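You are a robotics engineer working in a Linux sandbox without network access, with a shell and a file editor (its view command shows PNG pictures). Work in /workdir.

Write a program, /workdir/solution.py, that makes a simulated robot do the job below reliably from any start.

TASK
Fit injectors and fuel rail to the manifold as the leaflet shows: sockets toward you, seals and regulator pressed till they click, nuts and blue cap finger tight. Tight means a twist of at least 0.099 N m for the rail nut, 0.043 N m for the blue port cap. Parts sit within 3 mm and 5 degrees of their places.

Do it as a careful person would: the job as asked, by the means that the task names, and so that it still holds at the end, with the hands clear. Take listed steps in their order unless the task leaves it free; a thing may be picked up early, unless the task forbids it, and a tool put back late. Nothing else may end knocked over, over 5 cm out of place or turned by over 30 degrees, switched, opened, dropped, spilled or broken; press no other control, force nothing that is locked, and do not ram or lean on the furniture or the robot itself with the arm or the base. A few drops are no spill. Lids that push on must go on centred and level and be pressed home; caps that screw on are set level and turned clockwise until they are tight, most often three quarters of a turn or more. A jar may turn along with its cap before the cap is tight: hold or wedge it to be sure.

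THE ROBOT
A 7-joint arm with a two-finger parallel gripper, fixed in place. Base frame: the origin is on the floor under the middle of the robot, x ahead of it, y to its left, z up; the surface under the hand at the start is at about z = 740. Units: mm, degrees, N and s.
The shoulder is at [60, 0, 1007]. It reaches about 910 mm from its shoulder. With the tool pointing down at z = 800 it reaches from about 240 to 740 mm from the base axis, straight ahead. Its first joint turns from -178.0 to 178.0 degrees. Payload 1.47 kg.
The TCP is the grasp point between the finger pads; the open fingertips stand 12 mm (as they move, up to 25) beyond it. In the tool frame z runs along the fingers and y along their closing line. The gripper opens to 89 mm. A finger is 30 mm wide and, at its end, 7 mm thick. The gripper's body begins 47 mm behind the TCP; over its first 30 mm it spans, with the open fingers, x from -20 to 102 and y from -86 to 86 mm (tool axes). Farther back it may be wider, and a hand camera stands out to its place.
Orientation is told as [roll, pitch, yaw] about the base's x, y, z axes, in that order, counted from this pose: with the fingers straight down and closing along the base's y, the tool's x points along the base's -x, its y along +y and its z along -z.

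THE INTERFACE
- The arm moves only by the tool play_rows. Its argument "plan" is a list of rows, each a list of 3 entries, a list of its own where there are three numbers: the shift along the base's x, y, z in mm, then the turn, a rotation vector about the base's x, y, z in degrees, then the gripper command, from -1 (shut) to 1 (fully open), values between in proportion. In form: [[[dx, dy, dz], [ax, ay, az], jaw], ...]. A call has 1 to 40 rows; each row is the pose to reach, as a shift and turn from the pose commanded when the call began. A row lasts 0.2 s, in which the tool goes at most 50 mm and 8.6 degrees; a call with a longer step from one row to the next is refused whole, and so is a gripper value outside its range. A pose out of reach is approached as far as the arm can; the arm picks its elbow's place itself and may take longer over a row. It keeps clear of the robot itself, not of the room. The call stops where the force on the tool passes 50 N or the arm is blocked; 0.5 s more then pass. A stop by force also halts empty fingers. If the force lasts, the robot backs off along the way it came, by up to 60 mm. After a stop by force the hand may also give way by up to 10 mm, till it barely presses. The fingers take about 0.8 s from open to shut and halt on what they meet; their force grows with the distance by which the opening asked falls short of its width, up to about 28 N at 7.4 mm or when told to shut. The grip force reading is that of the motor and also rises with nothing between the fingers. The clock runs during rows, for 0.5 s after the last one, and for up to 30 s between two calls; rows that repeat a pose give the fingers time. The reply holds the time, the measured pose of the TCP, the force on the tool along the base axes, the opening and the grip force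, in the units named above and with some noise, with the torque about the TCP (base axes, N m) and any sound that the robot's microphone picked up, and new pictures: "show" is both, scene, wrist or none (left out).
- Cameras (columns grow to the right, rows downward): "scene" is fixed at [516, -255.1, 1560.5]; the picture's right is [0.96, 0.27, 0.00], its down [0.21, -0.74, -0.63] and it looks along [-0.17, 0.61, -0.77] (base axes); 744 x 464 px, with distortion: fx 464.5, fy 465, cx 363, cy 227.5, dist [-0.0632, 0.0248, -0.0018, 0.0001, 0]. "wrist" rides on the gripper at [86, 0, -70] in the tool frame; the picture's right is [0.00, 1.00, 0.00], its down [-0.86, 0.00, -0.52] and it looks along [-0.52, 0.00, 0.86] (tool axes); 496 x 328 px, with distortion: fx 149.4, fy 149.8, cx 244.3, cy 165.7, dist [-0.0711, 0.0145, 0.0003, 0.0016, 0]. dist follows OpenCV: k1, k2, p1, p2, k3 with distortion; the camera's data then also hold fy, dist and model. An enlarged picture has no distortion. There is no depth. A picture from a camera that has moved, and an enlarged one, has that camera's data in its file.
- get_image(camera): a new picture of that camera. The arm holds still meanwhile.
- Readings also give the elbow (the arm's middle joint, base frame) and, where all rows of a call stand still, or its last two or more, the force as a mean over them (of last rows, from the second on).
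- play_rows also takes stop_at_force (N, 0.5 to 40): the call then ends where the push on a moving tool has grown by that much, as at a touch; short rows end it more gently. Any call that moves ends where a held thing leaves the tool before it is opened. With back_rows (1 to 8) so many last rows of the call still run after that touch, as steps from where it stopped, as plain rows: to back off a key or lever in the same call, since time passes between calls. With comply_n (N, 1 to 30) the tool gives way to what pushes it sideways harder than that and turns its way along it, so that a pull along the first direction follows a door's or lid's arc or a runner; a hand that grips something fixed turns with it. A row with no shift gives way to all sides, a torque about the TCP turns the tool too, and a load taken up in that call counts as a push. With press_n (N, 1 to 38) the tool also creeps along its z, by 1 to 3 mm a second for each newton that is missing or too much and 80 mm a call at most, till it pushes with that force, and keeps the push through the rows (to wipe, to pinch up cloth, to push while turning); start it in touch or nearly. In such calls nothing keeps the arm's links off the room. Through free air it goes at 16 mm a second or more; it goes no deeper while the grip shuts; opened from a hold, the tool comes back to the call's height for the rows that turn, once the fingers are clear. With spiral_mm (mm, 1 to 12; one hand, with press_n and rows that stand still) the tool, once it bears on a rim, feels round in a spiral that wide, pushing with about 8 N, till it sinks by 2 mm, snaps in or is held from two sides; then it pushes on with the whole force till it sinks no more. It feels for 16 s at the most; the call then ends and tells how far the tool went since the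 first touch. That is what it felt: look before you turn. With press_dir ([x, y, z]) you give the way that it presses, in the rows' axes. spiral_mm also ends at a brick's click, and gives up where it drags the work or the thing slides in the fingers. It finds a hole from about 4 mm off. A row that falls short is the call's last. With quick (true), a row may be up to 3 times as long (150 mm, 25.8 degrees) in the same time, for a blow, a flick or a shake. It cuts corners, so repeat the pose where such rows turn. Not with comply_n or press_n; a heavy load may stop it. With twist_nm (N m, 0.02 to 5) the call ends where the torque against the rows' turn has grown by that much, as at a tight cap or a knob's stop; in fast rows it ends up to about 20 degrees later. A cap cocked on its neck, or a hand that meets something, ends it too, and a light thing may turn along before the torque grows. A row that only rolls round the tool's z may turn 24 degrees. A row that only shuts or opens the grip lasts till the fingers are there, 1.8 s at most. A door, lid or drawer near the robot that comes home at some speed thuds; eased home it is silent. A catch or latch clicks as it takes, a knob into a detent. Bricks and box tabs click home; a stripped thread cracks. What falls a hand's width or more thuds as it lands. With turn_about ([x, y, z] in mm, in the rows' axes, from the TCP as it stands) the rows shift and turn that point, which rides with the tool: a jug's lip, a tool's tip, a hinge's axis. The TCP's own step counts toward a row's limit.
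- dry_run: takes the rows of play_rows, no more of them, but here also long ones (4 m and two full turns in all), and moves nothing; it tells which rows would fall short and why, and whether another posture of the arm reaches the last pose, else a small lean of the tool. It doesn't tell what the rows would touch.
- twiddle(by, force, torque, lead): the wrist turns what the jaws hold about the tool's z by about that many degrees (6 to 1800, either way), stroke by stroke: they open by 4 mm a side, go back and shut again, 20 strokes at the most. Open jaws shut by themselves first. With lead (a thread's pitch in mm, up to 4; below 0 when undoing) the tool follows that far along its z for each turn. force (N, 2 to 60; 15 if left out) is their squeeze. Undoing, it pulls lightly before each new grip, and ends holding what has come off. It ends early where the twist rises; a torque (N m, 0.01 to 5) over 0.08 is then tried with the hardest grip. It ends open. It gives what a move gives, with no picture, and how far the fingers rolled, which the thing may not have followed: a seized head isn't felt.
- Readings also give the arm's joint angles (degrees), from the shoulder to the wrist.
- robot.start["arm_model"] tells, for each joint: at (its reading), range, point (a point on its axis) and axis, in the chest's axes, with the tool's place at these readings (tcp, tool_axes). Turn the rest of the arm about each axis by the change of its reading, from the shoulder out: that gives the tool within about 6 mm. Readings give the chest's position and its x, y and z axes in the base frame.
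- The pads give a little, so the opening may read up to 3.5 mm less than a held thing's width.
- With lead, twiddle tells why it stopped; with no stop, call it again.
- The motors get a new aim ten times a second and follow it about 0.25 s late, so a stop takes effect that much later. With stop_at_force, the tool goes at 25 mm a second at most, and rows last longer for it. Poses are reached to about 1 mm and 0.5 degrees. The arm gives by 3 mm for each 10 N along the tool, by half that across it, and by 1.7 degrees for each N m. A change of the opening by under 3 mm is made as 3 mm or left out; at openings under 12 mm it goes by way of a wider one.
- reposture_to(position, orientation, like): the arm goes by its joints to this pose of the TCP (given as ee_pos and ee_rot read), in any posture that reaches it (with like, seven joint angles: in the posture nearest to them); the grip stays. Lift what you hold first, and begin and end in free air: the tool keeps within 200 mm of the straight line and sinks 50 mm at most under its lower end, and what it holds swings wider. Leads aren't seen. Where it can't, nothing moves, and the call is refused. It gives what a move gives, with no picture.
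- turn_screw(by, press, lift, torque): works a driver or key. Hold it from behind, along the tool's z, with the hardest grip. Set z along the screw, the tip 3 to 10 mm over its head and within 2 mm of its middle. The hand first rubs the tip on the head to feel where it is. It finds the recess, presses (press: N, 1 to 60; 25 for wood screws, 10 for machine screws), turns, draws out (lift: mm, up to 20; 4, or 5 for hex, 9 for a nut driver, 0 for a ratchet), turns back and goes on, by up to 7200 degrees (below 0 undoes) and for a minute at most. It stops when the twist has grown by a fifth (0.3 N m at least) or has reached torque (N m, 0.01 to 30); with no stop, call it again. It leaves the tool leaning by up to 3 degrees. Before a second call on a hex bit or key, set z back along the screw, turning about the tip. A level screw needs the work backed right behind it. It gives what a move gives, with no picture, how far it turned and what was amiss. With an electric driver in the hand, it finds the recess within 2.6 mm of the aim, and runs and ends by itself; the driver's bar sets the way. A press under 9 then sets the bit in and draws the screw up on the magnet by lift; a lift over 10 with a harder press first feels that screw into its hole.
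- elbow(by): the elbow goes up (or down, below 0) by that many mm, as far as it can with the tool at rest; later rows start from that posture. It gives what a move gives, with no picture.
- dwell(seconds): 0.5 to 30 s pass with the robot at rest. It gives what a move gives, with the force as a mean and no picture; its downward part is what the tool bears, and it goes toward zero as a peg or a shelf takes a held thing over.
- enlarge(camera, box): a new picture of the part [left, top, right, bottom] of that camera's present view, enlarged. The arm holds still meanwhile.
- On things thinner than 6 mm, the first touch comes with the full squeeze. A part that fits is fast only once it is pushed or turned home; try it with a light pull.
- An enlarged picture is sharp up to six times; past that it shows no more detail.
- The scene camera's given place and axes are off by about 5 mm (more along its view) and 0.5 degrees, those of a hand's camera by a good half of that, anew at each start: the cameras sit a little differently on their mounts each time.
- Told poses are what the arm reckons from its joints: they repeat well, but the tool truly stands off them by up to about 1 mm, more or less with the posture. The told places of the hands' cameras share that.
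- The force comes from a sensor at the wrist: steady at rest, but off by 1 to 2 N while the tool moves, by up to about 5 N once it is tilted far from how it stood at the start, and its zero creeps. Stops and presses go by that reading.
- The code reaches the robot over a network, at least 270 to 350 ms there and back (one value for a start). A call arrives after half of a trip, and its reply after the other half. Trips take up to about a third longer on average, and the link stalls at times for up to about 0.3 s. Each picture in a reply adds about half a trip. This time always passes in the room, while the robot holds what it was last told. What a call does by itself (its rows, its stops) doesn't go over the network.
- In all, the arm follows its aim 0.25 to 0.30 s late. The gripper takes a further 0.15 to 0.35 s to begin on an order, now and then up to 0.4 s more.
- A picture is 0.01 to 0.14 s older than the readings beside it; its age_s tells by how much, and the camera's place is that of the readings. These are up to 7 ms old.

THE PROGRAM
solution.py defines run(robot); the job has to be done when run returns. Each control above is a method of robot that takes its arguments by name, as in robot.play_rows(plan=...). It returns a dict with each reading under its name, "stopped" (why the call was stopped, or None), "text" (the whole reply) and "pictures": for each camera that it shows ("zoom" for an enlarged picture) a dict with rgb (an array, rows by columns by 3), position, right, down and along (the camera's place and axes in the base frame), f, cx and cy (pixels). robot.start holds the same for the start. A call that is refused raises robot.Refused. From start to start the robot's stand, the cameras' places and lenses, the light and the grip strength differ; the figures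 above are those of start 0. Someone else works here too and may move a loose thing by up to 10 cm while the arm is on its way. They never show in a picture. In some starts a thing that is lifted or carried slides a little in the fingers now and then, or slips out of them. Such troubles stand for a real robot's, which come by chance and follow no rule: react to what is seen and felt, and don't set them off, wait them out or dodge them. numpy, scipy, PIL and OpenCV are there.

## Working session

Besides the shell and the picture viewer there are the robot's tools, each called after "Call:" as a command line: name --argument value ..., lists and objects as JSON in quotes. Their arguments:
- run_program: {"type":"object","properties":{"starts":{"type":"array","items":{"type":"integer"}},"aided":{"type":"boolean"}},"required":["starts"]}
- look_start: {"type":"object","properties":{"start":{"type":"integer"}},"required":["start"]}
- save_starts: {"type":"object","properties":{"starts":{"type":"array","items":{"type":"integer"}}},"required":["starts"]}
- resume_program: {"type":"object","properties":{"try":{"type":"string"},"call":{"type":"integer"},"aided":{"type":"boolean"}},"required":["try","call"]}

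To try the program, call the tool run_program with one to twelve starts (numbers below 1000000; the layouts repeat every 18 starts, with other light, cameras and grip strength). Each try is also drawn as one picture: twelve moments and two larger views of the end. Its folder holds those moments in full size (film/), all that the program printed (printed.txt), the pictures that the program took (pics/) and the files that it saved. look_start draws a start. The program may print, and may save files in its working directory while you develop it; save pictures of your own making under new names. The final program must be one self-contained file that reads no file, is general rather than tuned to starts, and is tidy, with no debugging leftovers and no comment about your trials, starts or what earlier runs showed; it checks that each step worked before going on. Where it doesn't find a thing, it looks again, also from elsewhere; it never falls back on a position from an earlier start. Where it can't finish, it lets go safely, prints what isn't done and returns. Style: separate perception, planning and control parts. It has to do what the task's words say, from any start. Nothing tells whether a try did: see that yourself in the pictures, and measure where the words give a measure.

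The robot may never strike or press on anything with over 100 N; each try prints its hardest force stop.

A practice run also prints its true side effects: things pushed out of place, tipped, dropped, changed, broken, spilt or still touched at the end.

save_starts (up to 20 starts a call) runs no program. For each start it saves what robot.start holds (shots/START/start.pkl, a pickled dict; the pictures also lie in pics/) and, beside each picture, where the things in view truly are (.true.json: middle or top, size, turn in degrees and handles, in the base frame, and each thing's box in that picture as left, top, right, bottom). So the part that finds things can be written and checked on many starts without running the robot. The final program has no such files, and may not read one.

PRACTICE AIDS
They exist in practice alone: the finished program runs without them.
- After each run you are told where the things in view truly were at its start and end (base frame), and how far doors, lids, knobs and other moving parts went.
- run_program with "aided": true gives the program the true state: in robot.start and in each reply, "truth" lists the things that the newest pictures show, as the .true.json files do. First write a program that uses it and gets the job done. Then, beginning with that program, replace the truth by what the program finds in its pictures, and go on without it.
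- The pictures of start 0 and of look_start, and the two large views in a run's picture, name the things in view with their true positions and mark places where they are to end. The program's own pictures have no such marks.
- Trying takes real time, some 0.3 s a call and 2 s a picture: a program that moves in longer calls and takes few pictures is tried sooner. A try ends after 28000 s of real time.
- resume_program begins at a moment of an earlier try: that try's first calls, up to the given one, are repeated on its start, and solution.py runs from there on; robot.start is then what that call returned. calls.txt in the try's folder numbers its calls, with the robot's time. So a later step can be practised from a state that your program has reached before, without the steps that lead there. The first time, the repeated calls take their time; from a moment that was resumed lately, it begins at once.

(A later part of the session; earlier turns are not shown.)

```bash
cd /workdir; cat src/00*.py; cat src/30_view.py src/35_find.py
```

```text
# ======================================================================================
# Perception
# ======================================================================================

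class View:
    """A picture with its camera. `mount` corrects the camera's told pose."""

    DIRECTIONS = 16

    def __init__(self, picture, mount=None):
        self.rgb = picture.get("rgb")
        axes = np.array([picture["right"], picture["down"], picture["along"]], float).T
        self.told = Pose(picture["position"], Rotation.from_matrix(axes).as_matrix())
        self.camera = self.told @ (mount or Pose())
        self.focal = np.array([picture["f"], picture.get("fy", picture["f"])], float)
        self.centre = np.array([picture["cx"], picture["cy"]], float)
        self.distortion = picture.get("dist")
        self._slopes = self._edge_maps = None

    def project(self, points):
        local = (np.asarray(points, float) - self.camera.place) @ self.camera.axes
        flat = local[..., :2] / np.maximum(local[..., 2:], 1e-3)
        if self.distortion is not None:
            k1, k2, p1, p2, k3 = self.distortion
            x, y = flat[..., 0], flat[..., 1]
            r2 = np.minimum(x * x + y * y, 5.0)
            scale = 1 + r2 * (k1 + r2 * (k2 + r2 * k3))
            flat = np.stack([x * scale + 2 * p1 * x * y + p2 * (r2 + 2 * x * x),
                             y * scale + p1 * (r2 + 2 * y * y) + 2 * p2 * x * y], -1)
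        return flat * self.focal + self.centre

    def shows(self, pixels, margin=2):
        height, width = self.rgb.shape[:2]
        return ((pixels >= margin) & (pixels < np.array([width, height]) - 1 - margin)).all(-1)

    def pixels_per_mm(self, point):
        return self.focal[0] / max((self.camera.inverse() @ point)[2], 1.0)

    @staticmethod
    def sample(image, pixels):
        flat = pixels.reshape(-1, pixels.shape[-2], 2).astype(np.float32)
        values = cv2.remap(image, flat[..., 0], flat[..., 1], cv2.INTER_LINEAR)
        return values.reshape(*pixels.shape[:-1], -1)

    def colours(self, points):
        """The colours at these points; black outside the picture."""
        return self.sample(self.rgb, self.project(points)).astype(float)

    @property
    def slopes(self):
        """The picture's gradients along its columns and rows, in units of its grain."""
        if self._slopes is None:
            smooth = cv2.GaussianBlur(np.sqrt(self.rgb.astype(np.float32) + 6), (0, 0), 0.9)
            slopes = [cv2.Sobel(smooth, cv2.CV_32F, *order, ksize=1) for order in ((1, 0), (0, 1))]
            grain = np.percentile(np.linalg.norm(slopes[0], axis=2), 40) + 0.02
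            self._slopes = [slope / np.float32(grain) for slope in slopes]
        return self._slopes

    def edge_strength(self, pixels, normals):
        """How much more the colour changes across an edge with these normals than along it."""
        du, dv = (self.sample(slope, pixels) for slope in self.slopes)
        across = np.linalg.norm(du * normals[..., :1] + dv * normals[..., 1:], axis=-1)
        along = np.linalg.norm(dv * normals[..., :1] - du * normals[..., 1:], axis=-1)
        return across, along

    @property
    def edge_maps(self):
        """For each of some directions, a map from 0 to 1 of the edges with that normal."""
        if self._edge_maps is None:
            du, dv = self.slopes
            uu, uv, vv = (du * du).sum(2), (du * dv).sum(2), (dv * dv).sum(2)
            maps = []
            for angle in np.arange(self.DIRECTIONS) * np.pi / self.DIRECTIONS:
                cos, sin = np.float32(np.cos(angle)), np.float32(np.sin(angle))
                across = np.maximum(uu * cos * cos + 2 * uv * cos * sin + vv * sin * sin, 0)
                excess = np.maximum(np.sqrt(across) - np.sqrt(np.maximum(uu + vv - across, 0)) - 0.5, 0)
                edges = excess / (excess + 4)
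                edges[[0, -1]] = edges[:, [0, -1]] = 0
                maps.append(edges)
            self._edge_maps = np.array(maps)
        return self._edge_maps


@dataclass
class Sighting:
    """A shape's fitted pose, with the share of its edges that were found there."""
    pose: Pose
    support: float
    view: View


def projected_outline(view, shape, pose, blocked=None):
    """The shape's edge points that the view shows: in the shape's frame, as pixels, and their normals."""
    hides = None if blocked is None else lambda sight: blocked(pose @ sight)
    points, tangents = shape.outline(pose.inverse() @ view.camera.place, hides)
    pixels = view.project(pose @ points)
    along = unit(view.project(pose @ (points + 0.05 * tangents)) - pixels)
    return points, pixels, np.stack([along[:, 1], -along[:, 0]], 1)


def slide_outline(view, shape, pose, shifts, blocked=None):
    """How well the shape's outline lies on the picture's edges at each of these shifts."""
    points, _, normals = projected_outline(view, shape, pose, blocked)
    if len(points) < 10:
        return np.zeros(len(shifts))
    every = max(1, len(points) // 250)
    points, normals = pose @ points[::every], normals[::every]
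    direction = np.round(np.arctan2(normals[:, 1], normals[:, 0]) / np.pi * View.DIRECTIONS)
    direction = direction.astype(int) % View.DIRECTIONS
    maps, scores = view.edge_maps, []
    for batch in np.array_split(shifts, len(shifts) // 2000 + 1):
        pixels = np.round(view.project(points + batch[:, None])).astype(int)
        columns = np.clip(pixels[..., 0], 0, maps.shape[2] - 1)
        rows = np.clip(pixels[..., 1], 0, maps.shape[1] - 1)
        scores.append(maps[direction, rows, columns].mean(1))
    return np.concatenate(scores)


def search(view, shape, guesses, reach, blocked=None):
    """The best pose among the guesses, each slid by up to `reach` along its own axes."""
    best, best_score = guesses[0], -1.0
    for guess in guesses:
        step = 1.2 / view.pixels_per_mm(guess.place)
        steps = [np.linspace(-r, r, 2 * int(np.ceil(r / step)) + 1) for r in reach]
        shifts = np.stack(np.meshgrid(*steps), -1).reshape(-1, 3) @ guess.axes.T
        scores = slide_outline(view, shape, guess, shifts, blocked)
        if scores.max() > best_score:
            best, best_score = guess.shifted(shifts[scores.argmax()]), scores.max()
    return best


def nearest_edges(view, pixels, normals, reach):
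    """Along each normal: the offset of the strongest edge within reach, and whether it is a clear one."""
    offsets = np.arange(-reach, reach + 0.01, 0.25)
    across, along = view.edge_strength(pixels + offsets[:, None, None] * normals, normals)
    peak, index = across.argmax(0), np.arange(len(pixels))
    strength = across[peak, index]
    clear = (peak > 0) & (peak < len(offsets) - 1) & (strength > 2.5) & (strength > 1.6 * along[peak, index])
    weights = np.maximum(across - 0.7 * strength, 0) * (np.abs(offsets[:, None] - offsets[peak]) < 1.6)
    return (weights * offsets[:, None]).sum(0) / (weights.sum(0) + 1e-9), clear


def refine(views, shape, pose, freedom, blocked=None):
    """Fits the pose to the edges in the views. `freedom` tells how far each of x, y, z, rx, ry, rz may go."""
    freedom = np.array(freedom, float)
    free, start, values = freedom > 0, pose, np.zeros(6)

    def posed(free_values):
        values[free] = free_values
        return start @ Pose.of(*values)

    for reach in (3.0, 2.5, 2.0, 2.0):
        matches, shown, close = [], 0, 0
        for view in views:
            points, pixels, normals = projected_outline(view, shape, pose, blocked)
            inside = view.shows(pixels, 4)
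            if inside.sum() < 25:
                return Sighting(pose, 0.0, views[0])
            points, pixels, normals = points[inside], pixels[inside], normals[inside]
            offsets, clear = nearest_edges(view, pixels, normals, reach)
            matches.append((view, points[clear], (pixels + offsets[:, None] * normals)[clear], normals[clear]))
            shown += len(points)
            close += np.sum(clear & (np.abs(offsets) < 1.0))

        def misfit(free_values):
            moved = posed(free_values)
            gaps = [((v.project(moved @ p) - edges) * n).sum(1) for v, p, edges, n in matches]
            return np.concatenate(gaps + [0.5 * free_values / freedom[free]])

        pose = posed(least_squares(misfit, values[free], loss="cauchy", f_scale=0.5, max_nfev=12).x)
    return Sighting(pose, close / shown, views[0])


def locate(view, shape, guesses, reach, freedom=(3, 3, 0, 0, 0, 0), blocked=None):
    return refine([view], shape, search(view, shape, guesses, reach, blocked), freedom, blocked)


# Colours as (log red/green, log green/blue), how far each of the two may stray,
# and the least and most brightness against the picture's median.
TINTS = {
    "wood": ((0.24, 0.36), (0.10, 0.13), (0.3, 9)),
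    "grey": ((0.0, 0.03), (0.09, 0.12), (0.3, 9)),
    "steel": ((0.0, 0.04), (0.09, 0.11), (0.7, 9)),
    "cream": ((0.04, 0.12), (0.09, 0.10), (1.15, 9)),
    "black": ((0.06, 0.07), (0.14, 0.16), (0.05, 0.65)),
    "yellow": ((0.17, 1.30), (0.13, 0.35), (0.5, 9)),
    "gold": ((0.21, 0.88), (0.12, 0.22), (0.5, 9)),
    "red": ((1.05, -0.02), (0.35, 0.2), (0.3, 9)),
    "blue": ((-0.31, -0.52), (0.16, 0.18), (0.6, 9)),
}
LEAST_CONTRAST = 0.14
LEAST_SUPPORT = 0.33


def tint_match(view, points, name):
    """From 0 to 1: how well the picture's colours at the points match the tint, whatever the light."""
    middle, spread, (darkest, brightest) = TINTS[name]
    colours = view.colours(points).astype(np.float32)
    logs = np.log(colours + 8)
    stray = (logs[..., :2] - logs[..., 1:] - np.float32(middle)) / np.float32(spread)
    brightness = colours.max(-1) / np.median(view.rgb.max(-1))
    return np.exp(-0.5 * (stray ** 2).sum(-1)) * ((brightness > darkest) & (brightness < brightest))


def level_grid(xs, ys, height):
    return np.stack(np.meshgrid(xs, ys, [height]), -1)[:, :, 0]


def covers(block, points, margin=0.0):
    """Which of the points lie straight over or under a level block."""
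    tall = replace(block, z=(-1e4, 1e4))
    return tall.distance(points) < margin


def contrast_kernel(inside, outside):
    return (inside / inside.sum() - outside / outside.sum()).astype(np.float32)


def find_kit(view):
    """The manifold's rough pose, as a grey block on a wooden board, and how well that fits."""
    cell, board_top = 6.0, TABLE_HEIGHT + BOARD_THICKNESS
    axis, window = np.arange(-960, 960, cell), np.arange(-60, 61) * cell
    maps = [(tint_match(view, level_grid(axis, axis, board_top + height), name) > 0.25).astype(np.float32)
            for name, height in (("wood", 0), ("grey", 45))]
    best, best_score = None, -1.0
    for heading in range(0, 360, 2):
        points = Pose.of(rz=-heading) @ level_grid(window, window, 0)
        board, manifold = covers(BOARD, points), covers(MANIFOLD, points)
        bare, around = board & ~manifold, covers(BOARD, points, 30) & ~board
        kernels = contrast_kernel(bare, around), contrast_kernel(manifold, bare)
        scores = sum(cv2.filter2D(m, -1, k) for m, k in zip(maps, kernels)) / 2
        row, column = np.unravel_index(scores.argmax(), scores.shape)
        if scores[row, column] > best_score:
            best, best_score = Pose.of(axis[column], axis[row], board_top, rz=heading), scores[row, column]
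    return best, best_score


def find_seat_row(view, rough):
    guesses = [rough @ Pose.of(z=z, rz=rz) for z in (0, -8, 8) for rz in np.arange(-4, 4.1, 1.0)]
    return locate(view, SEAT_ROW, guesses, (35, 35, 0), (3, 3, 5, 0, 0, 2))


def calibrate_mount(sightings):
    """From sightings of one landmark in several tool poses: the camera's true mount, the landmark's place,
    and the misfit that is left."""
    first = sightings[0].pose.place
    pixels = [sighting.view.project(sighting.pose.place) for sighting in sightings]

    def gaps(values):
        place = first + values[6:]
        for sighting, pixel in zip(sightings, pixels):
            view = sighting.view
            view.camera = view.told @ Pose.of(*values[:6])
            yield (view.project(place) - pixel) / view.pixels_per_mm(place)

    def misfit(values):
        return np.concatenate([gap / 0.15 for gap in gaps(values)] + [values[:6] / [2, 2, 2, 0.3, 0.3, 0.3]])

    values = least_squares(misfit, np.zeros(9), loss="soft_l1", f_scale=2).x
    return Pose.of(*values[:6]), first + values[6:], float(np.median(np.linalg.norm(list(gaps(values)), axis=1)))


def face_pattern(part, heading=0.0):
    """A level grid round the part's face, with weights that reward its tint on the face and nowhere else."""
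    size = int((part.face.x[1] + part.face.radius + 10) / part.grain)
    grid = level_grid(*[np.arange(-size, size + 1) * part.grain] * 2, part.face_height)
    points = Pose.of(rz=-heading) @ grid
    face = covers(part.face, points) & (np.linalg.norm(points[..., :2], axis=-1) >= part.hole)
    return grid, contrast_kernel(face, covers(part.face, points, 9) & ~covers(part.face, points, 3))


def face_contrast(view, part, pose):
    grid, weights = face_pattern(part)
    return float((tint_match(view, pose @ grid, part.tint) * weights).sum())


def tinted_spots(view, part, manifold, reach):
    """Poses on the board, round the point under the camera, where the part's face seems to show."""
    below = manifold.inverse() @ view.camera.place
    xs, ys = (middle + np.arange(-reach, reach, part.grain) for middle in below[:2])
    match = tint_match(view, manifold @ level_grid(xs, ys, part.stand + part.face_height), part.tint)
    headings = range(0, 180, 2) if part is RAIL else [0]
    kernels = [face_pattern(part, heading)[1] for heading in headings]
    scores = np.array([cv2.filter2D(match, -1, kernel, borderType=cv2.BORDER_CONSTANT) for kernel in kernels])
    best = scores.max(0)
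    peaks = (best > LEAST_CONTRAST) & (best == cv2.dilate(best, np.ones(kernels[0].shape, np.uint8)))
    return [manifold @ Pose.of(xs[column], ys[row], part.stand, rz=headings[scores[:, row, column].argmax()])
            for row, column in np.argwhere(peaks)]


def locate_part(view, part, guess, reach, blocked=None, any_heading=False):
    """Fits a standing part to the view, near the guess."""
    if part is RAIL:
        turns = [half + step for half in ((0, 180) if any_heading else (0,)) for step in (-1.5, 0, 1.5)]
    elif part.grip_turns and any_heading:
        turns = range(0, 360 if part.keyed else 60, 12)
    else:
        turns = [0]
    guesses = [guess @ Pose.of(rz=angle) for angle in turns]
    return locate(view, part.shape, guesses, (reach, reach, 0), (3, 3, 0, 0, 0, 10 * bool(part.grip_turns)), blocked)


def in_plain_view(view, part, pose, blocked):
    """Whether the picture holds nearly all of the part, with little in front of it."""
    whole = projected_outline(view, part.shape, pose)[1]
    return view.shows(projected_outline(view, part.shape, pose, blocked)[1]).sum() > 0.8 * len(whole)


def find_standing(view, part, manifold, blocked, reach=220):
    """Sightings of the parts of this kind that stand on the board or on the table beside it."""
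    sightings = []
    for spot in tinted_spots(view, part, manifold, reach):
        if not covers(BOARD, manifold.inverse() @ spot.place):
            sight = spot.raised(part.face_height).place - view.camera.place
            spot = spot.shifted(sight * (BOARD_THICKNESS + part.stand) / -sight[2])
        if in_plain_view(view, part, spot, blocked):
            sighting = locate_part(view, part, spot, 4 * part.grain, blocked, any_heading=True)
            if sighting.support > LEAST_SUPPORT and face_contrast(view, part, sighting.pose) > part.contrast:
                sightings.append(sighting)
    return sightingscat: 'src/00*.py': No such file or directory
```

```bash
cd /workdir; cat src/40_plan.py src/50_arm.py
```

```text
# ======================================================================================
# Planning
# ======================================================================================

class Mishap(Exception):
    """A step cannot be planned, or went otherwise than planned."""


def tool_axes(heading, pitch=0.0, roll=0.0):
    """The tool pointing down with its camera's side at this heading; a pitch swings the fingers that way."""
    return turn((0, 0, heading - 180)) @ TOOL_DOWN @ turn((roll, pitch, 0))


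def azimuth(place):
    return float(np.degrees(np.arctan2(place[1] - SHOULDER[1], place[0] - SHOULDER[0])))


def wrist_angle(tool):
    return wrapped(azimuth(tool.place) - tool.heading)


def stretch(tool):
    """How far the wrist has to be from the shoulder."""
    along = tool.axes[:, 2]
    out = tool.place - WRIST_BEHIND * along - SHOULDER
    return float(np.hypot(out @ along, np.linalg.norm(np.cross(out, along)) - WRIST_ASIDE))


def in_reach(tool):
    return stretch(tool) < MOST_STRETCH and abs(wrist_angle(tool)) < MOST_WRIST_ANGLE


def leaned_into_reach(tool):
    """The pose with the fingers swung away from the robot as far as the arm needs it."""
    axis = turn((0, 0, azimuth(tool.place))) @ (0, -1, 0)
    for angle in range(0, 46, 3):
        leaned = Pose(tool.place, turn(angle * axis) @ tool.axes)
        if stretch(leaned) < MOST_STRETCH:
            return leaned
    raise Mishap("a place is out of reach")


def sweep(start, end, step, turn_step=8.0):
    """Poses along the straight way, after the start; the wrist turns the way that keeps it off its stops."""
    spin = wrist_angle(start) - wrist_angle(end) + wrapped(azimuth(end.place) - azimuth(start.place))
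    shift, tilt = end.place - start.place, turn_between(turn(spin * UP) @ start.axes, end.axes)
    count = int(np.ceil(max(np.linalg.norm(shift) / step, np.linalg.norm(tilt + spin * UP) / turn_step, 1)))
    return [Pose(start.place + share * shift, turn(share * tilt) @ turn(share * spin * UP) @ start.axes)
            for share in np.arange(1, count + 1) / count]


def upper_hull(heights):
    """The indices at which a string drawn taut over the heights rests on them."""
    hull = []
    for index, height in enumerate(heights):
        while len(hull) > 1 and ((heights[hull[-1]] - heights[hull[-2]]) * (index - hull[-2])
                                 <= (height - heights[hull[-2]]) * (hull[-1] - hull[-2]) + 1e-6):
            hull.pop()
        hull.append(index)
    return hull


@dataclass(eq=False)
class Thing:
    """One of the parts, in the base frame or, while it is held, in the tool's."""
    part: Part
    pose: Pose

    @property
    def blocks(self):
        return [block.carried(self.pose) for block in self.part.bulk]

    @property
    def skin(self):
        return np.concatenate([block.skin() for block in self.blocks])


def hand_points(opening, load=None):
    points = [block.skin(7.0) for block in hand_blocks(opening)]
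    return np.concatenate(points + ([load.skin] if load else []))


def grip_pose(thing, heading, pitch):
    """The tool's pose with the fingertips on either side of the thing."""
    axes, part = tool_axes(heading, pitch), thing.part
    height = max(part.grip_height, 4.0 * (pitch > 0) + 11 * np.sin(np.radians(pitch)))
    return Pose(thing.pose @ (height * UP) - fingertip_reach(part.width) * axes[:, 2], axes)


def approach_opening(part):
    return part.width + 12.0


class Bench:
    """What is known to stand on the bench, and how to get the hand about between it."""

    MARGIN = 14.0
    FREE_HEIGHT = 80.0      # above the board, clear of any loose part wherever it may have been put

    def __init__(self, manifold):
        self.manifold = manifold
        self.loose, self.fitted = [], {}

    def blocks(self, without=None, fixtures=(*FIXTURES, *HOLDERS)):
        things = [thing for thing in [*self.loose, *self.fitted.values()] if thing is not without]
        return [block.carried(self.manifold) for block in fixtures] + [b for thing in things for b in thing.blocks]

    def screen(self, without=None):
        return screen_of(self.blocks(without, FIXTURES), margin=1.5)

    def crowding(self, points, without=None):
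        """The least gap between the points and the things about, and a measure of how hemmed in they are."""
        gaps = np.array([block.distance(points).min() for block in self.blocks(without)])
        return gaps.min(), np.exp(-gaps / 6).sum()

    def rise_needed(self, points):
        """How far the points have to go up to be in free air; below zero if they are there already."""
        rise = self.manifold.place[2] + self.FREE_HEIGHT - points[:, 2].min()
        for block in self.blocks():
            below = block.skin(1e3)[:, 2].max() + self.MARGIN - points[:, 2]
            if below.max() > rise:
                rise = np.max(below[covers(block, points, self.MARGIN)], initial=rise)
        return rise

    def lifted(self, tool, points):
        return tool.raised(max(self.rise_needed(tool @ points), 0))

    def route(self, start, goal, points):
        """Straight up into free air, across no higher than need be, and straight down to the goal."""
        way = [self.lifted(pose, points) for pose in [start, *sweep(start, goal, 20.0, 10.0)]]
        return [way[index] for index in upper_hull([pose.place[2] for pose in way])] + [goal]

    def stations(self, place, axes, points, height=30.0):
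        """Two poses to look from: with the camera over the place, and with the fingertips over it."""
        over = Pose(place + height * UP - fingertip_reach(0) * axes[:, 2], axes)
        aside = over.shifted(-CAMERA_PLACE[0] * unit(axes[:, 0] * (1, 1, 0)))
        return [self.lifted(leaned_into_reach(self.lifted(tool, points)), points) for tool in (aside, over)]

    def least_crowded(self, options, what):
        """Of the options (key, tool poses, points, thing to leave out, cost), the key with the most room."""
        best, least = None, np.inf
        for key, tool, points, without, cost in options:
            if in_reach(tool) and in_reach(self.lifted(tool, points)):
                gap, crowding = self.crowding(tool @ points, without)
                cost += crowding + 0.5 * (wrist_angle(tool) / 120) ** 2
                if gap > 0.5 and cost < least:
                    best, least = key, cost
        if best is None:
            raise Mishap(f"the hand has no room to {what}")
        return best

    def plan_grip(self, thing, upright):
        """The heading and pitch at which to grip the thing; `upright` rules out any pitch."""
        part = thing.part
        points = hand_points(approach_opening(part))
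        headings = thing.pose.heading + np.array(part.grip_turns or range(0, 360, 15))
        options = [((heading, pitch), grip_pose(thing, heading, pitch), points, thing, pitch / 10)
                   for pitch in ([0] if upright else range(0, 31, 4)) for heading in headings]
        return self.least_crowded(options, f"grip the {part.name}")

    def plan_setting(self, target, rest, load):
        """The target, turned as suits the hand if the part may face any way."""
        if load.part.keyed:
            return target
        points = hand_points(approach_opening(load.part))
        turned = [target @ Pose.of(rz=angle) for angle in range(0, 360, 15)]
        options = [(pose, pose.raised(rest) @ load.pose.inverse(), points, None, 0.0) for pose in turned]
        return self.least_crowded(options, f"set the {load.part.name} down")

    def plan_upright(self, place, opening, without=None):
        """The tool pointing down with its fingertips at the place, turned as it has the most room."""
        points = hand_points(opening)
        tools = [Pose(place + fingertip_reach(opening) * UP, tool_axes(self.manifold.heading + angle))
                 for angle in range(0, 360, 15)]
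        return self.least_crowded([(tool, tool, points, without, 0.0) for tool in tools], "get there")


# ======================================================================================
# Control
# ======================================================================================

class Arm:
    """Moves the tool to poses in the base frame, keeping track of the pose it was last told."""

    GIVE_ALONG, GIVE_ACROSS = 0.45, 0.35    # mm of command for each newton

    def __init__(self, robot):
        self.robot, self.reading = robot, robot.start
        self.offset = np.zeros(3)
        self.aim = self.told
        self.asked_opening = FULL_OPENING

    @property
    def told(self):
        axes = Rotation.from_euler("xyz", self.reading["ee_rot"], degrees=True).as_matrix()
        return Pose(self.reading["ee_pos"], axes @ TOOL_DOWN)

    @property
    def pose(self):
        """The tool's pose as the hand camera's data have it."""
        return self.told.shifted(self.offset)

    @property
    def goal(self):
        return self.aim.shifted(self.offset)

    @property
    def opening(self):
        return self.reading["grip_width"]

    @property
    def force(self):
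        return np.array(self.reading.get("mean force", self.reading["ft_force"]))

    def heard(self, sound):
        return any(text.startswith("heard") and sound in text for text in self.reading["text"].splitlines())

    def _path(self, goals, step):
        ends = [self.aim] + [goal.shifted(-self.offset) for goal in goals]
        return [pose for start, end in zip(ends, ends[1:]) for pose in sweep(start, end, step)]

    def _play(self, poses, **options):
        """Plays the poses as rows, in as many calls as it takes. False where a call was stopped."""
        jaw = 2 * self.asked_opening / FULL_OPENING - 1
        while poses:
            rows = [[(pose.place - self.aim.place).tolist(), turn_between(self.aim.axes, pose.axes).tolist(), jaw]
                    for pose in poses[:40]]
            rows = list(itertools.takewhile(lambda row: np.linalg.norm(row[1]) < 155, rows))
            self.reading = self.robot.play_rows(plan=rows, **options)
            if self.reading["stopped"]:
                self.aim = self.told
                return False
            self.aim, poses = poses[len(rows) - 1], poses[len(rows):]
        return True

    def move(self, *goals, step=36.0):
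        """Goes through free air to each goal in turn, and comes to rest at the last."""
        for _ in range(2):
            poses = self._path([goal for goal in goals for _ in range(2)], step)
            if not self._play(poses):
                raise Mishap(f"a move was stopped: {self.reading['stopped']}")
            lag, twist = self.told.place - self.aim.place, turn_between(self.aim.axes, self.told.axes)
            if np.linalg.norm(lag) < 2.0 and np.linalg.norm(twist) < 0.8:
                self.aim = Pose(self.aim.place + 0.25 * lag, turn(0.25 * twist) @ self.aim.axes)
                return
            self.aim, goals = self.told, goals[-1:]
        if np.linalg.norm(lag) > 4.0:
            raise Mishap("the arm does not get to its goal")

    def swing_to(self, goal):
        """Goes to the goal by the joints, into a posture with the elbow up."""
        angles = Rotation.from_matrix(goal.axes @ TOOL_DOWN).as_euler("xyz", degrees=True)
        joints = [azimuth(goal.place), 0, 0, 100, 0, 80, wrist_angle(goal)]
        try:
            self.reading = self.robot.reposture_to(position=goal.place.tolist(), orientation=angles.tolist(), like=joints)
        except self.robot.Refused:
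            height = max(self.goal.place[2], goal.place[2])
            self.move(self.goal.at_height(height), goal.at_height(height))
        self.aim = self.told
        self.move(goal)

    def touch(self, goal, force=5.0, step=1.5):
        """Goes straight toward the goal till something is felt. True if it was."""
        poses = self._path([goal], step)
        return not self._play(poses + poses[-1:], stop_at_force=force)

    def press(self, most, zero):
        """Pushes down harder and harder, giving way sideways, till a snap is heard. True if it was."""
        start = self.told.place
        for _ in range(20):
            force = self.force - zero
            if force[2] > most or start[2] - self.told.place[2] > 5:
                break
            shift = self.GIVE_ACROSS * force
            shift[2] = -np.clip(self.GIVE_ALONG * (most + 1 - force[2]), 1.0, 3.5)
            free = self._play([self.aim.shifted(shift)] * 3)
            if self.heard("snap") or not free:
                break
        return self.heard("snap")

    def twiddle(self, angle, thread):
        """Turns what is between the jaws along its thread. Gives the angle turned and whether it went tight."""
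        self.reading = self.robot.twiddle(by=angle, force=15, torque=thread.torque, lead=np.sign(angle) * thread.pitch)
        self.aim, self.asked_opening = self.told, self.opening
        rolled = re.search(r"fingers rolled: (-?[\d.]+)", self.reading["text"])
        return float(rolled.group(1)) if rolled else 0.0, "rose to the torque" in self.reading["text"]

    def set_opening(self, opening):
        if abs(opening - self.asked_opening) > 0.5:
            self.asked_opening = float(np.clip(opening, 0, FULL_OPENING))
            self._play([self.aim])


class Eyes:
    """Takes the pictures."""

    MOST_ZOOM = 6.0

    def __init__(self, arm):
        self.arm, self.robot = arm, arm.robot
        self.lens = arm.robot.start["pictures"]["wrist"]
        self.camera_in_tool = Pose(CAMERA_PLACE, arm.told.axes.T @ View(self.lens).told.axes)
        self.mount = Pose()

    def whole(self, camera):
        picture = self.robot.get_image(camera=camera)["pictures"][camera]
        return View(picture, self.mount if camera == "wrist" else None)

    def close_up(self, points, margin=0.0):
        """The hand camera's view, enlarged as far as it still shows the points with a margin round them."""
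        wide = View(self.lens)
        wide.camera = self.arm.pose @ self.camera_in_tool @ self.mount
        around = np.atleast_2d(points)[:, None] + margin * np.concatenate([np.eye(3), -np.eye(3)])
        size = np.array(wide.rgb.shape[1::-1], float)
        pixels = np.clip(wide.project(around.reshape(-1, 3)), 0, size)
        half = size / 2 * np.clip((np.ptp(pixels, axis=0) / size).max(), 1 / self.MOST_ZOOM, 0.95)
        middle = np.clip((pixels.min(0) + pixels.max(0)) / 2, half, size - half)
        box = np.concatenate([middle - half, middle + half]).tolist()
        view = View(self.robot.enlarge(camera="wrist", box=box)["pictures"]["zoom"], self.mount)
        self.arm.offset = view.told.place - self.arm.told @ CAMERA_PLACE
        return view
```

```bash
cd /workdir; cat src/60_fitter.py; cat dev/hook.py dev/L.py dev/calls.py dev/show.py dev/build.sh
```

```text
class Fitter:
    """Works through the leaflet's steps, checking each."""

    TRIES = 4
    LOOKOUT = (0, -70, 280)
    SURVEY_XS = (230, 0, -230)
    # Where the camera is calibrated from: heading, distance, pitch and roll of the tool, and its shift.
    CALIBRATION_VIEWS = [
        (90, 200, 0, 0, (0, -90, 0)), (90, 200, 0, 0, (-100, -50, 0)), (90, 200, 0, 0, (100, -50, 0)),
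        (90, 220, 0, 0, (0, 0, 0)), (180, 220, 0, 0, (0, 0, 0)), (180, 80, 0, 0, (0, 0, 0)),
        (90, 80, 0, 0, (0, 0, 0)), (0, 80, 0, 0, (0, 0, 0)), (0, 145, 0, 20, (0, 0, 0)),
        (0, 145, 0, -20, (0, 0, 0)), (0, 145, 22, 0, (0, 0, 0)), (0, 220, 0, 0, (0, 0, 0)),
    ]

    def __init__(self, robot):
        self.arm = Arm(robot)
        self.eyes = Eyes(self.arm)
        self.start_pictures = robot.start["pictures"]
        self.bench = None
        self.load = self.load_origin = None

    # ---------------------------------------------------------------- getting about

    @property
    def points(self):
        return hand_points(self.arm.opening, self.load)

    def facing_kit(self, place, heading=90.0):
        return Pose(self.bench.manifold @ place, tool_axes(self.bench.manifold.heading + heading))

    def travel(self, goal):
        self.arm.move(*self.bench.route(self.arm.goal, goal, self.points))

    def withdraw(self):
        self.arm.move(self.bench.lifted(self.arm.goal, self.points), step=15.0)

    # ---------------------------------------------------------------- finding things

    def find_manifold(self):
        rough, score = find_kit(View(self.start_pictures["scene"]))
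        self.bench = Bench(rough)
        self.arm.swing_to(self.facing_kit(self.LOOKOUT))
        self.arm.set_opening(20)
        view = self.eyes.close_up(rough @ [(x, 0, SEAT_TOP) for x in SEAT_XS], 60)
        sighting = find_seat_row(view, rough)
        if sighting.support < 0.5:
            raise Mishap("the manifold is not found")
        self.bench.manifold = sighting.pose
        return sighting

    def calibrate(self):
        """Finds how the hand camera truly sits, by looking at one seat from all round."""
        seat, sightings = self.bench.manifold @ Pose.of(SEAT_XS[-1], 0, SEAT_TOP), []
        for heading, distance, pitch, roll, shift in self.CALIBRATION_VIEWS:
            axes = tool_axes(seat.heading + heading, pitch, roll)
            tool = Pose(seat @ shift - distance * axes[:, 2], axes)
            if in_reach(tool):
                self.arm.move(tool)
                view = self.eyes.close_up(seat.place, 25)
                sightings.append(locate(view, SEAT, [seat], (8, 8, 0), (3, 3, 5, 0, 0, 0)))
        clear = [sighting for sighting in sightings if sighting.support > 0.5]
        if len(clear) < 8:
            raise Mishap("the seat is not seen clearly enough to calibrate the camera")
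        self.eyes.mount, place, misfit = calibrate_mount(clear)
        self.bench.manifold = self.bench.manifold.shifted(place - seat.place)
        self.travel(self.facing_kit(self.LOOKOUT))
        view = self.eyes.close_up(self.bench.manifold @ [(x, 0, SEAT_TOP) for x in SEAT_XS], 25)
        self.bench.manifold = locate(view, SEAT_ROW, [self.bench.manifold], (5, 5, 0), (3, 3, 0, 0, 0, 2)).pose
        return misfit, len(clear), self.eyes.mount.place

    def survey(self):
        """Looks the board over for the loose parts."""
        bench, views = self.bench, []
        for x in self.SURVEY_XS:
            self.travel(leaned_into_reach(self.facing_kit((x, -60, 260))))
            views.append(self.eyes.close_up(bench.manifold @ [(x + dx, y, 0) for dx in (-180, 180) for y in (-160, 150)]))
        bench.loose = []
        for part in PARTS_BY_SIZE:
            sightings = [s for view in views for s in find_standing(view, part, bench.manifold, bench.screen())]
            for sighting in sorted(sightings, key=lambda s: -s.support):
                if not screen_of(bench.blocks(fixtures=()))(sighting.pose @ [part.face_height / 2 * UP]).any():
                    bench.loose.append(Thing(part, sighting.pose))
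        return [thing.part.name[:3] for thing in bench.loose]

    def look_twice(self, points, axes, height=30.0):
        """Close views of the points from two sides."""
        views, top = [], np.append(points[:, :2].mean(0), points[:, 2].max())
        for station in self.bench.stations(top, axes, self.points, height):
            self.travel(station)
            views.append(self.eyes.close_up(points, 10))
        return views

    def measure_slot(self, slot):
        """Where the part is to end, from the landmarks round its place."""
        manifold, places = self.bench.manifold, []
        for mark in slot.marks:
            guess, blocked = manifold @ Pose(mark), self.bench.screen()
            views = self.look_twice(guess @ circle(15, 12 * (slot.part is INJECTOR), 8)[0], tool_axes(manifold.heading + 90))
            rough = locate(views[0], slot.landmark, [guess], (6, 6, 0), blocked=blocked)
            sighting = refine(views, slot.landmark, rough.pose, (3, 3, 2, 0, 0, 0), blocked)
            if sighting.support < LEAST_SUPPORT:
                raise Mishap(f"the place for {slot.name} is not seen")
            places.append(manifold.inverse() @ sighting.pose.place)
        shift, span = np.mean(places, 0) - np.mean(slot.marks, 0), places[-1] - places[0]
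        return manifold @ Pose.of(*(slot.home + shift), rz=np.degrees(np.arctan2(span[1], span[0])))

    def examine(self, thing, axes, any_heading=False, tilts=False):
        """A close measure of a thing near its known pose."""
        part, blocked = thing.part, self.bench.screen(thing)
        if part is RAIL:
            views = self.look_twice(thing.skin, tool_axes(thing.pose.heading + 90), 90.0)
        else:
            views = self.look_twice(thing.skin, axes)
        rough = locate_part(views[0], part, thing.pose, 6, blocked, any_heading)
        freedom = (3, 3, 2, 3 * tilts, 3 * tilts, 5 * bool(part.grip_turns))
        return refine(views, part.shape, rough.pose, freedom, blocked)

    def look_at_load(self, guess):
        """The held part's pose in the tool's frame, as the hand camera sees it."""
        part, tool = self.load.part, self.arm.pose
        skin = self.load.skin
        view = self.eyes.close_up(tool @ skin[(skin[:, 0] > -25) & (skin[:, 0] < 105)], 5)
        tool = self.arm.pose
        fingers = screen_of([block.carried(tool) for block in hand_blocks(part.width + 1)])
        across = np.abs(guess.axes[1]).round()
        sighting = locate(view, part.shape, [tool @ guess], np.abs(guess.axes.T).round() @ (0, 0, 4),
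                          np.concatenate([np.abs(guess.axes.T).round() @ (1, 0.5, 2), 4 * across]), fingers)
        return replace(sighting, pose=tool.inverse() @ sighting.pose)

    # ---------------------------------------------------------------- handling parts

    def choose(self, part):
        things = [thing for thing in self.bench.loose if thing.part is part]
        if not things:
            raise Mishap(f"no {part.name} is found")
        return min(things, key=lambda thing: np.linalg.norm(thing.pose.place[:2]))

    def pick_up(self, slot):
        part, bench, upright = slot.part, self.bench, isinstance(slot.fastening, Thread)
        thing = self.choose(part)
        self.arm.set_opening(approach_opening(part))
        sighting = self.examine(thing, tool_axes(*bench.plan_grip(thing, upright)), any_heading=part is NUT)
        if sighting.support < LEAST_SUPPORT:
            bench.loose.remove(thing)
            raise Mishap(f"the {part.name} is no longer where it stood")
        thing.pose = sighting.pose
        heading, pitch = bench.plan_grip(thing, upright)
        grip = grip_pose(thing, heading, pitch)
        self.travel(bench.lifted(grip, self.points))
        if self.arm.touch(grip, step=5.0):
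            raise Mishap(f"the fingers met something over the {part.name}")
        self.arm.set_opening(part.width - 4 if part.soft else 0)
        if not -4.5 < self.arm.opening - part.width < 2.5:
            self.arm.set_opening(approach_opening(part))
            raise Mishap(f"the fingers missed the {part.name}")
        bench.loose.remove(thing)
        if not part.keyed:
            thing.pose = Pose(thing.pose.place, turn((heading - 90) * UP))
        held = self.arm.pose.inverse() @ thing.pose
        self.load, self.load_origin = Thing(part, held.shifted((0, -held.place[1], 0))), thing.pose
        self.arm.move(self.arm.goal.raised(20), step=6.0)
        return self.load.pose

    def check_load(self):
        """Makes sure that the part is still held, and notes how it has slid."""
        part = self.load.part
        look = self.look_at_load(self.load.pose)
        moved, turned = look.pose.place - self.load.pose.place, turn_between(self.load.pose.axes, look.pose.axes)
        if look.support > LEAST_SUPPORT and (np.linalg.norm(moved) > 1.2 or np.linalg.norm(turned) > 3):
            self.load.pose = look.pose
        return moved, turned, self.arm.opening

    def set_in(self, slot, target):
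        """Lowers the held part into its place till it rests there, and gives the target as it was turned."""
        target = self.bench.plan_setting(target, slot.rest, self.load)
        self.travel((target @ self.load.pose.inverse()).raised(slot.entry + 16))
        self.check_load()
        tool = target @ self.load.pose.inverse()
        self.arm.move(tool.raised(slot.entry + 4), step=6.0)
        touched = self.arm.touch(tool.raised(slot.rest - 3), step=2.0)
        short = (self.arm.pose @ self.load.pose).place - target.raised(slot.rest).place
        if not touched or short[2] > 1.6:
            raise Mishap(f"{slot.name} does not go in: {short}")
        return short

    def let_go(self, slot, target):
        self.arm.set_opening(approach_opening(slot.part))
        self.load = None
        self.bench.fitted[slot] = Thing(slot.part, target)
        self.withdraw()

    def press_home(self, slot, target):
        snap, thing = slot.fastening, self.bench.fitted[slot]
        self.arm.set_opening(snap.opening)
        tool = self.bench.plan_upright(target @ (snap.height * UP), snap.opening, thing)
        self.travel(tool.raised(6))
        zero = self.arm.force
        if not self.arm.touch(tool.raised(-3)):
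            raise Mishap(f"{slot.name} is not felt in its place")
        first = self.arm.pose.place - tool.place
        snapped = self.arm.press(46, zero)
        result = first, self.arm.pose.place - tool.place, self.arm.force - zero
        self.arm.move(tool.raised(8), step=5.0)
        if not snapped:
            raise Mishap(f"{slot.name} does not click")
        return result

    def screw_home(self, slot, target):
        thread, turned = slot.fastening, 0.0
        home = Pose(target.place + (self.arm.pose.place - (self.arm.pose @ self.load.pose).place), self.arm.goal.axes)
        for _ in range(8):
            angle, tight = self.arm.twiddle(720, thread)
            turned += angle
            if tight:
                return turned, self.arm.pose.place - home.place
            self.arm.move(home.raised(max(slot.rest - thread.pitch * turned / 360, 0)), step=5.0)
        raise Mishap(f"{slot.name} does not go tight")

    def inspect(self, slot, target):
        thing = self.bench.fitted[slot]
        axes = tool_axes(self.bench.manifold.heading + 90)
        sighting = self.examine(thing, axes, any_heading=slot.part is NUT, tilts=True)
        off = target.inverse() @ sighting.pose
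        return off.place, off.lean, off.heading, sighting.support

    def recover(self):
        if self.load and self.arm.opening < self.load.part.width - 3.7:
            self.load = None
        self.withdraw()
        if not self.load:
            self.survey()

    def retry(self, step, *arguments):
        for tries_left in reversed(range(self.TRIES)):
            try:
                return step(*arguments)
            except Mishap:
                if not tries_left:
                    raise
                self.recover()

    def bring(self, slot, target):
        if not self.load:
            self.pick_up(slot)
        self.set_in(slot, target)

    def fit(self, slot):
        target = self.measure_slot(slot)
        self.retry(self.bring, slot, target)
        if isinstance(slot.fastening, Thread):
            self.screw_home(slot, target)
        self.let_go(slot, target)
        if isinstance(slot.fastening, Snap):
            self.press_home(slot, target)
        self.inspect(slot, target)

    def work(self):
        self.find_manifold()
        self.calibrate()
        self.survey()
        for slot in SLOTS:
            self.fit(slot)


def run(robot):
    fitter = Fitter(robot)
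    try:
        fitter.work()
    except Mishap as mishap:
        fitter.eyes.whole("wrist")
        fitter.eyes.whole("scene")
        print("Not done:", mishap)


# ---------------------------------------------------------------- DEV HOOK
import pickle as _pk, time as _time, traceback as _tb, functools as _ft
np.set_printoptions(suppress=True,precision=2,linewidth=200)
_LOG=[]; _CTX=dict(call=0,t=0,stack=[])
def _pack(pic):
    pic['id']=sum(1 for l in _LOG if l['k']=='pic')
    d={k:v for k,v in pic.items() if k!='rgb'}; d['png']=cv2.imencode('.png',pic['rgb'])[1].tobytes()
    _LOG.append(dict(k='pic',pic=d,call=_CTX['call'],stack=list(_CTX['stack']),reading=_CTX.get('reading')))
_TR=open('trace.txt','w')
def _say(*a): print(f"[{_CTX['call']} {_CTX['t']:.0f}s]"+' '*len(_CTX['stack']),*a,file=_TR,flush=True)
class _Spy:
    def __init__(s,robot):
        s._r=robot; s.Refused=robot.Refused; s.start=robot.start
        _LOG.append(dict(k='call',name='start',kw={},reply={k:v for k,v in robot.start.items() if k!='pictures'},call=0,stack=[]))
        for p in robot.start.get('pictures',{}).values(): _pack(p)
    def __getattr__(s,name):
        def call(**kw):
            r=getattr(s._r,name)(**kw); _CTX['call']+=1; _CTX['t']=r.get('time',_CTX['t'])
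            rep={k:v for k,v in r.items() if k!='pictures'}; B=getattr(_CTX.get('job'),'bench',None)
            if B: rep['K']=(B.manifold.place,B.manifold.axes)
            if 'ee_pos' in r: _CTX['reading']={k:v for k,v in rep.items() if k not in('text','truth')}
            _LOG.append(dict(k='call',name=name,kw=kw,reply=rep,call=_CTX['call'],stack=list(_CTX['stack'])))
            for p in (r.get('pictures') or {}).values(): _pack(p)
            heard=[l for l in r['text'].split('\n') if l.startswith('heard')]
            if heard or (r.get('stopped') and 'as much as was asked' not in r['stopped']): _say('!!',name,heard,(r.get('stopped') or '')[:150])
            return r
        return call
_vinit=View.__init__
def _v(self,picture,mount=None):
    _vinit(self,picture,mount); self.id=picture.get('id')
View.__init__=_v
def _name(shape):
    for k,v in globals().items():
        if v is shape: return k
        if getattr(v,'shape',None) is shape: return k+'.shape'
    return '?'
_refine=refine
def refine(views,shape,pose,*a,**kw):
    s=_refine(views,shape,pose,*a,**kw)
    _LOG.append(dict(k='fit',id=[v.id for v in views],cam=[(v.camera.place,v.camera.axes) for v in views],shape=_name(shape),pose=(s.pose.place,s.pose.axes),support=s.support,call=_CTX['call'],stack=list(_CTX['stack'])))
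    return s
def _short(x):
    J=_CTX.get('job'); K=getattr(getattr(J,'bench',None),'manifold',None)
    if isinstance(x,Pose):
        p=K.inverse()@x if K is not None and np.linalg.norm(x.place)>400 else x
        return f"P{p.place}h{p.heading:.1f}l{min(p.lean,180-p.lean):.1f}"
    if isinstance(x,Sighting): return f"S({_short(x.pose)},{x.support:.2f},#{x.view.id})"
    if isinstance(x,Thing): return x.part.name+_short(x.pose)
    if hasattr(x,'name'): return str(x.name)+(_short(x.pose) if hasattr(x,'pose') and isinstance(x.pose,Pose) else '')
    if isinstance(x,(list,tuple)): return '('+','.join(_short(y) for y in x[:16])+')'
    if isinstance(x,(float,np.floating)): return f'{x:.2f}'
    if isinstance(x,(int,str,bool,type(None),np.bool_)): return str(x)
    if isinstance(x,np.ndarray) and x.size<7: return str(x)
    return type(x).__name__
def _trace(cls,quiet=()):
    for n,f in list(vars(cls).items()):
        if callable(f) and not isinstance(f,staticmethod) and not n.startswith('__') and n not in quiet:
            def wrap(n=n,f=f):
                def g(self,*a,**kw):
                    if cls.__name__=='Fitter': _CTX['job']=self
                    _CTX['stack'].append(n)
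                    try: r=f(self,*a,**kw)
                    except Exception as e:
                        _CTX['stack'].pop(); _say(n,_short(a),'RAISED',type(e).__name__,str(e)[:100]); raise
                    _CTX['stack'].pop(); _say(n,_short(a),'->',_short(r)); return r
                return g
            setattr(cls,n,wrap())
_trace(Fitter,quiet=('facing_kit','travel','look_twice','withdraw','choose','let_go','retry','bring','fit','work'))
_run=run
def run(robot):
    t0=_time.time()
    try: _run(_Spy(robot))
    finally:
        _say('real',round(_time.time()-t0),'s'); _pk.dump(_LOG,open('log.pkl','wb'))
import glob,sys,pickle,time
exec(''.join(open(f).read() for f in sorted(glob.glob('/workdir/src/*.py')))+open('/workdir/dev/fitdev.py').read())
class Run:
    def __init__(s,name):
        s.name=name; s.log=pickle.load(open(f'/workdir/runs/{name}/log.pkl','rb'))
        s.pics=[l for l in s.log if l['k']=='pic']; s.calls=[l for l in s.log if l['k']=='call']; s.fits=[l for l in s.log if l['k']=='fit']
        t=[x for x in s.calls[0]['reply'].get('truth',[]) if 'red' in x['name']]
        if t: s.K=Pose.of(*t[0]['centre'][:2],754,0,0,t[0]['yaw'])@Pose.of(0,77.4,0)
    def pic(s,i):
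        p=dict(s.pics[i]['pic']); p['rgb']=cv2.imdecode(np.frombuffer(p['png'],np.uint8),1); return p
    def view(s,i,mount=None): return View(s.pic(i),mount)
    def fitview(s,f,k=0):
        v=s.view(f['id'][k]); v.camera=Pose(*f['cam'][k]); return v
    def tool(s,i):
        r=s.pics[i]['reading']; return Pose(r['ee_pos'],Rotation.from_euler('xyz',r['ee_rot'],degrees=True).as_matrix()@TOOL_DOWN)
exec(open('/workdir/dev/L.py').read())
R=Run(sys.argv[1]); a,b=int(sys.argv[2]),int(sys.argv[3])
for c in R.calls[a:b+1]:
    r=c['reply']
    if 'ee_pos' not in r: print(c['call'],c['name'],[i for i,p in enumerate(R.pics) if p['call']==c['call']]); continue
    K=Pose(*r['K']); kw=dict(c['kw']); pl=kw.pop('plan',None)
    print(c['call'],c['stack'][-1:],f"t{r['time']}",K.inverse()@r['ee_pos'],'F',np.array(r.get('mean force',r['ft_force']))@K.axes,'w',r['grip_width'],r['grip_force'],(len(pl),np.array(pl[-1][0])@K.axes) if pl else '',kw or '',(r['stopped'] or '')[:int(sys.argv[4]) if len(sys.argv)>4 else 45],[l for l in r['text'].split('\n') if l.startswith('heard')] or '')
# usage: show.py run fitpicid... : overlays of the last fit on each picture id
exec(open('/workdir/dev/L.py').read())
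R=Run(sys.argv[1]); ims=[];tags=[]
for a in sys.argv[2:]:
    raw=a.endswith('r'); i=int(a.rstrip('r')); fs=[f for f in R.fits if i in f['id']]
    im=np.clip((R.pic(i)['rgb']/255.)**.6*280,0,255).astype(np.uint8)
    if fs and not raw:
        f=fs[-1]; im=overlay(R.fitview(f,f['id'].index(i)),eval(f['shape']),Pose(*f['pose']),up=1,gamma=.6)
    ims.append(im); tags.append(f"{i} {R.pics[i]['stack'][-1:]}")
mont(ims,3,tags=tags)
#!/bin/bash
cd /workdir; if [ "$1" = final ]; then cat src/*.py > solution.py; else cat src/*.py dev/hook.py "$@" > solution.py; fi; python -m py_compile solution.py
```

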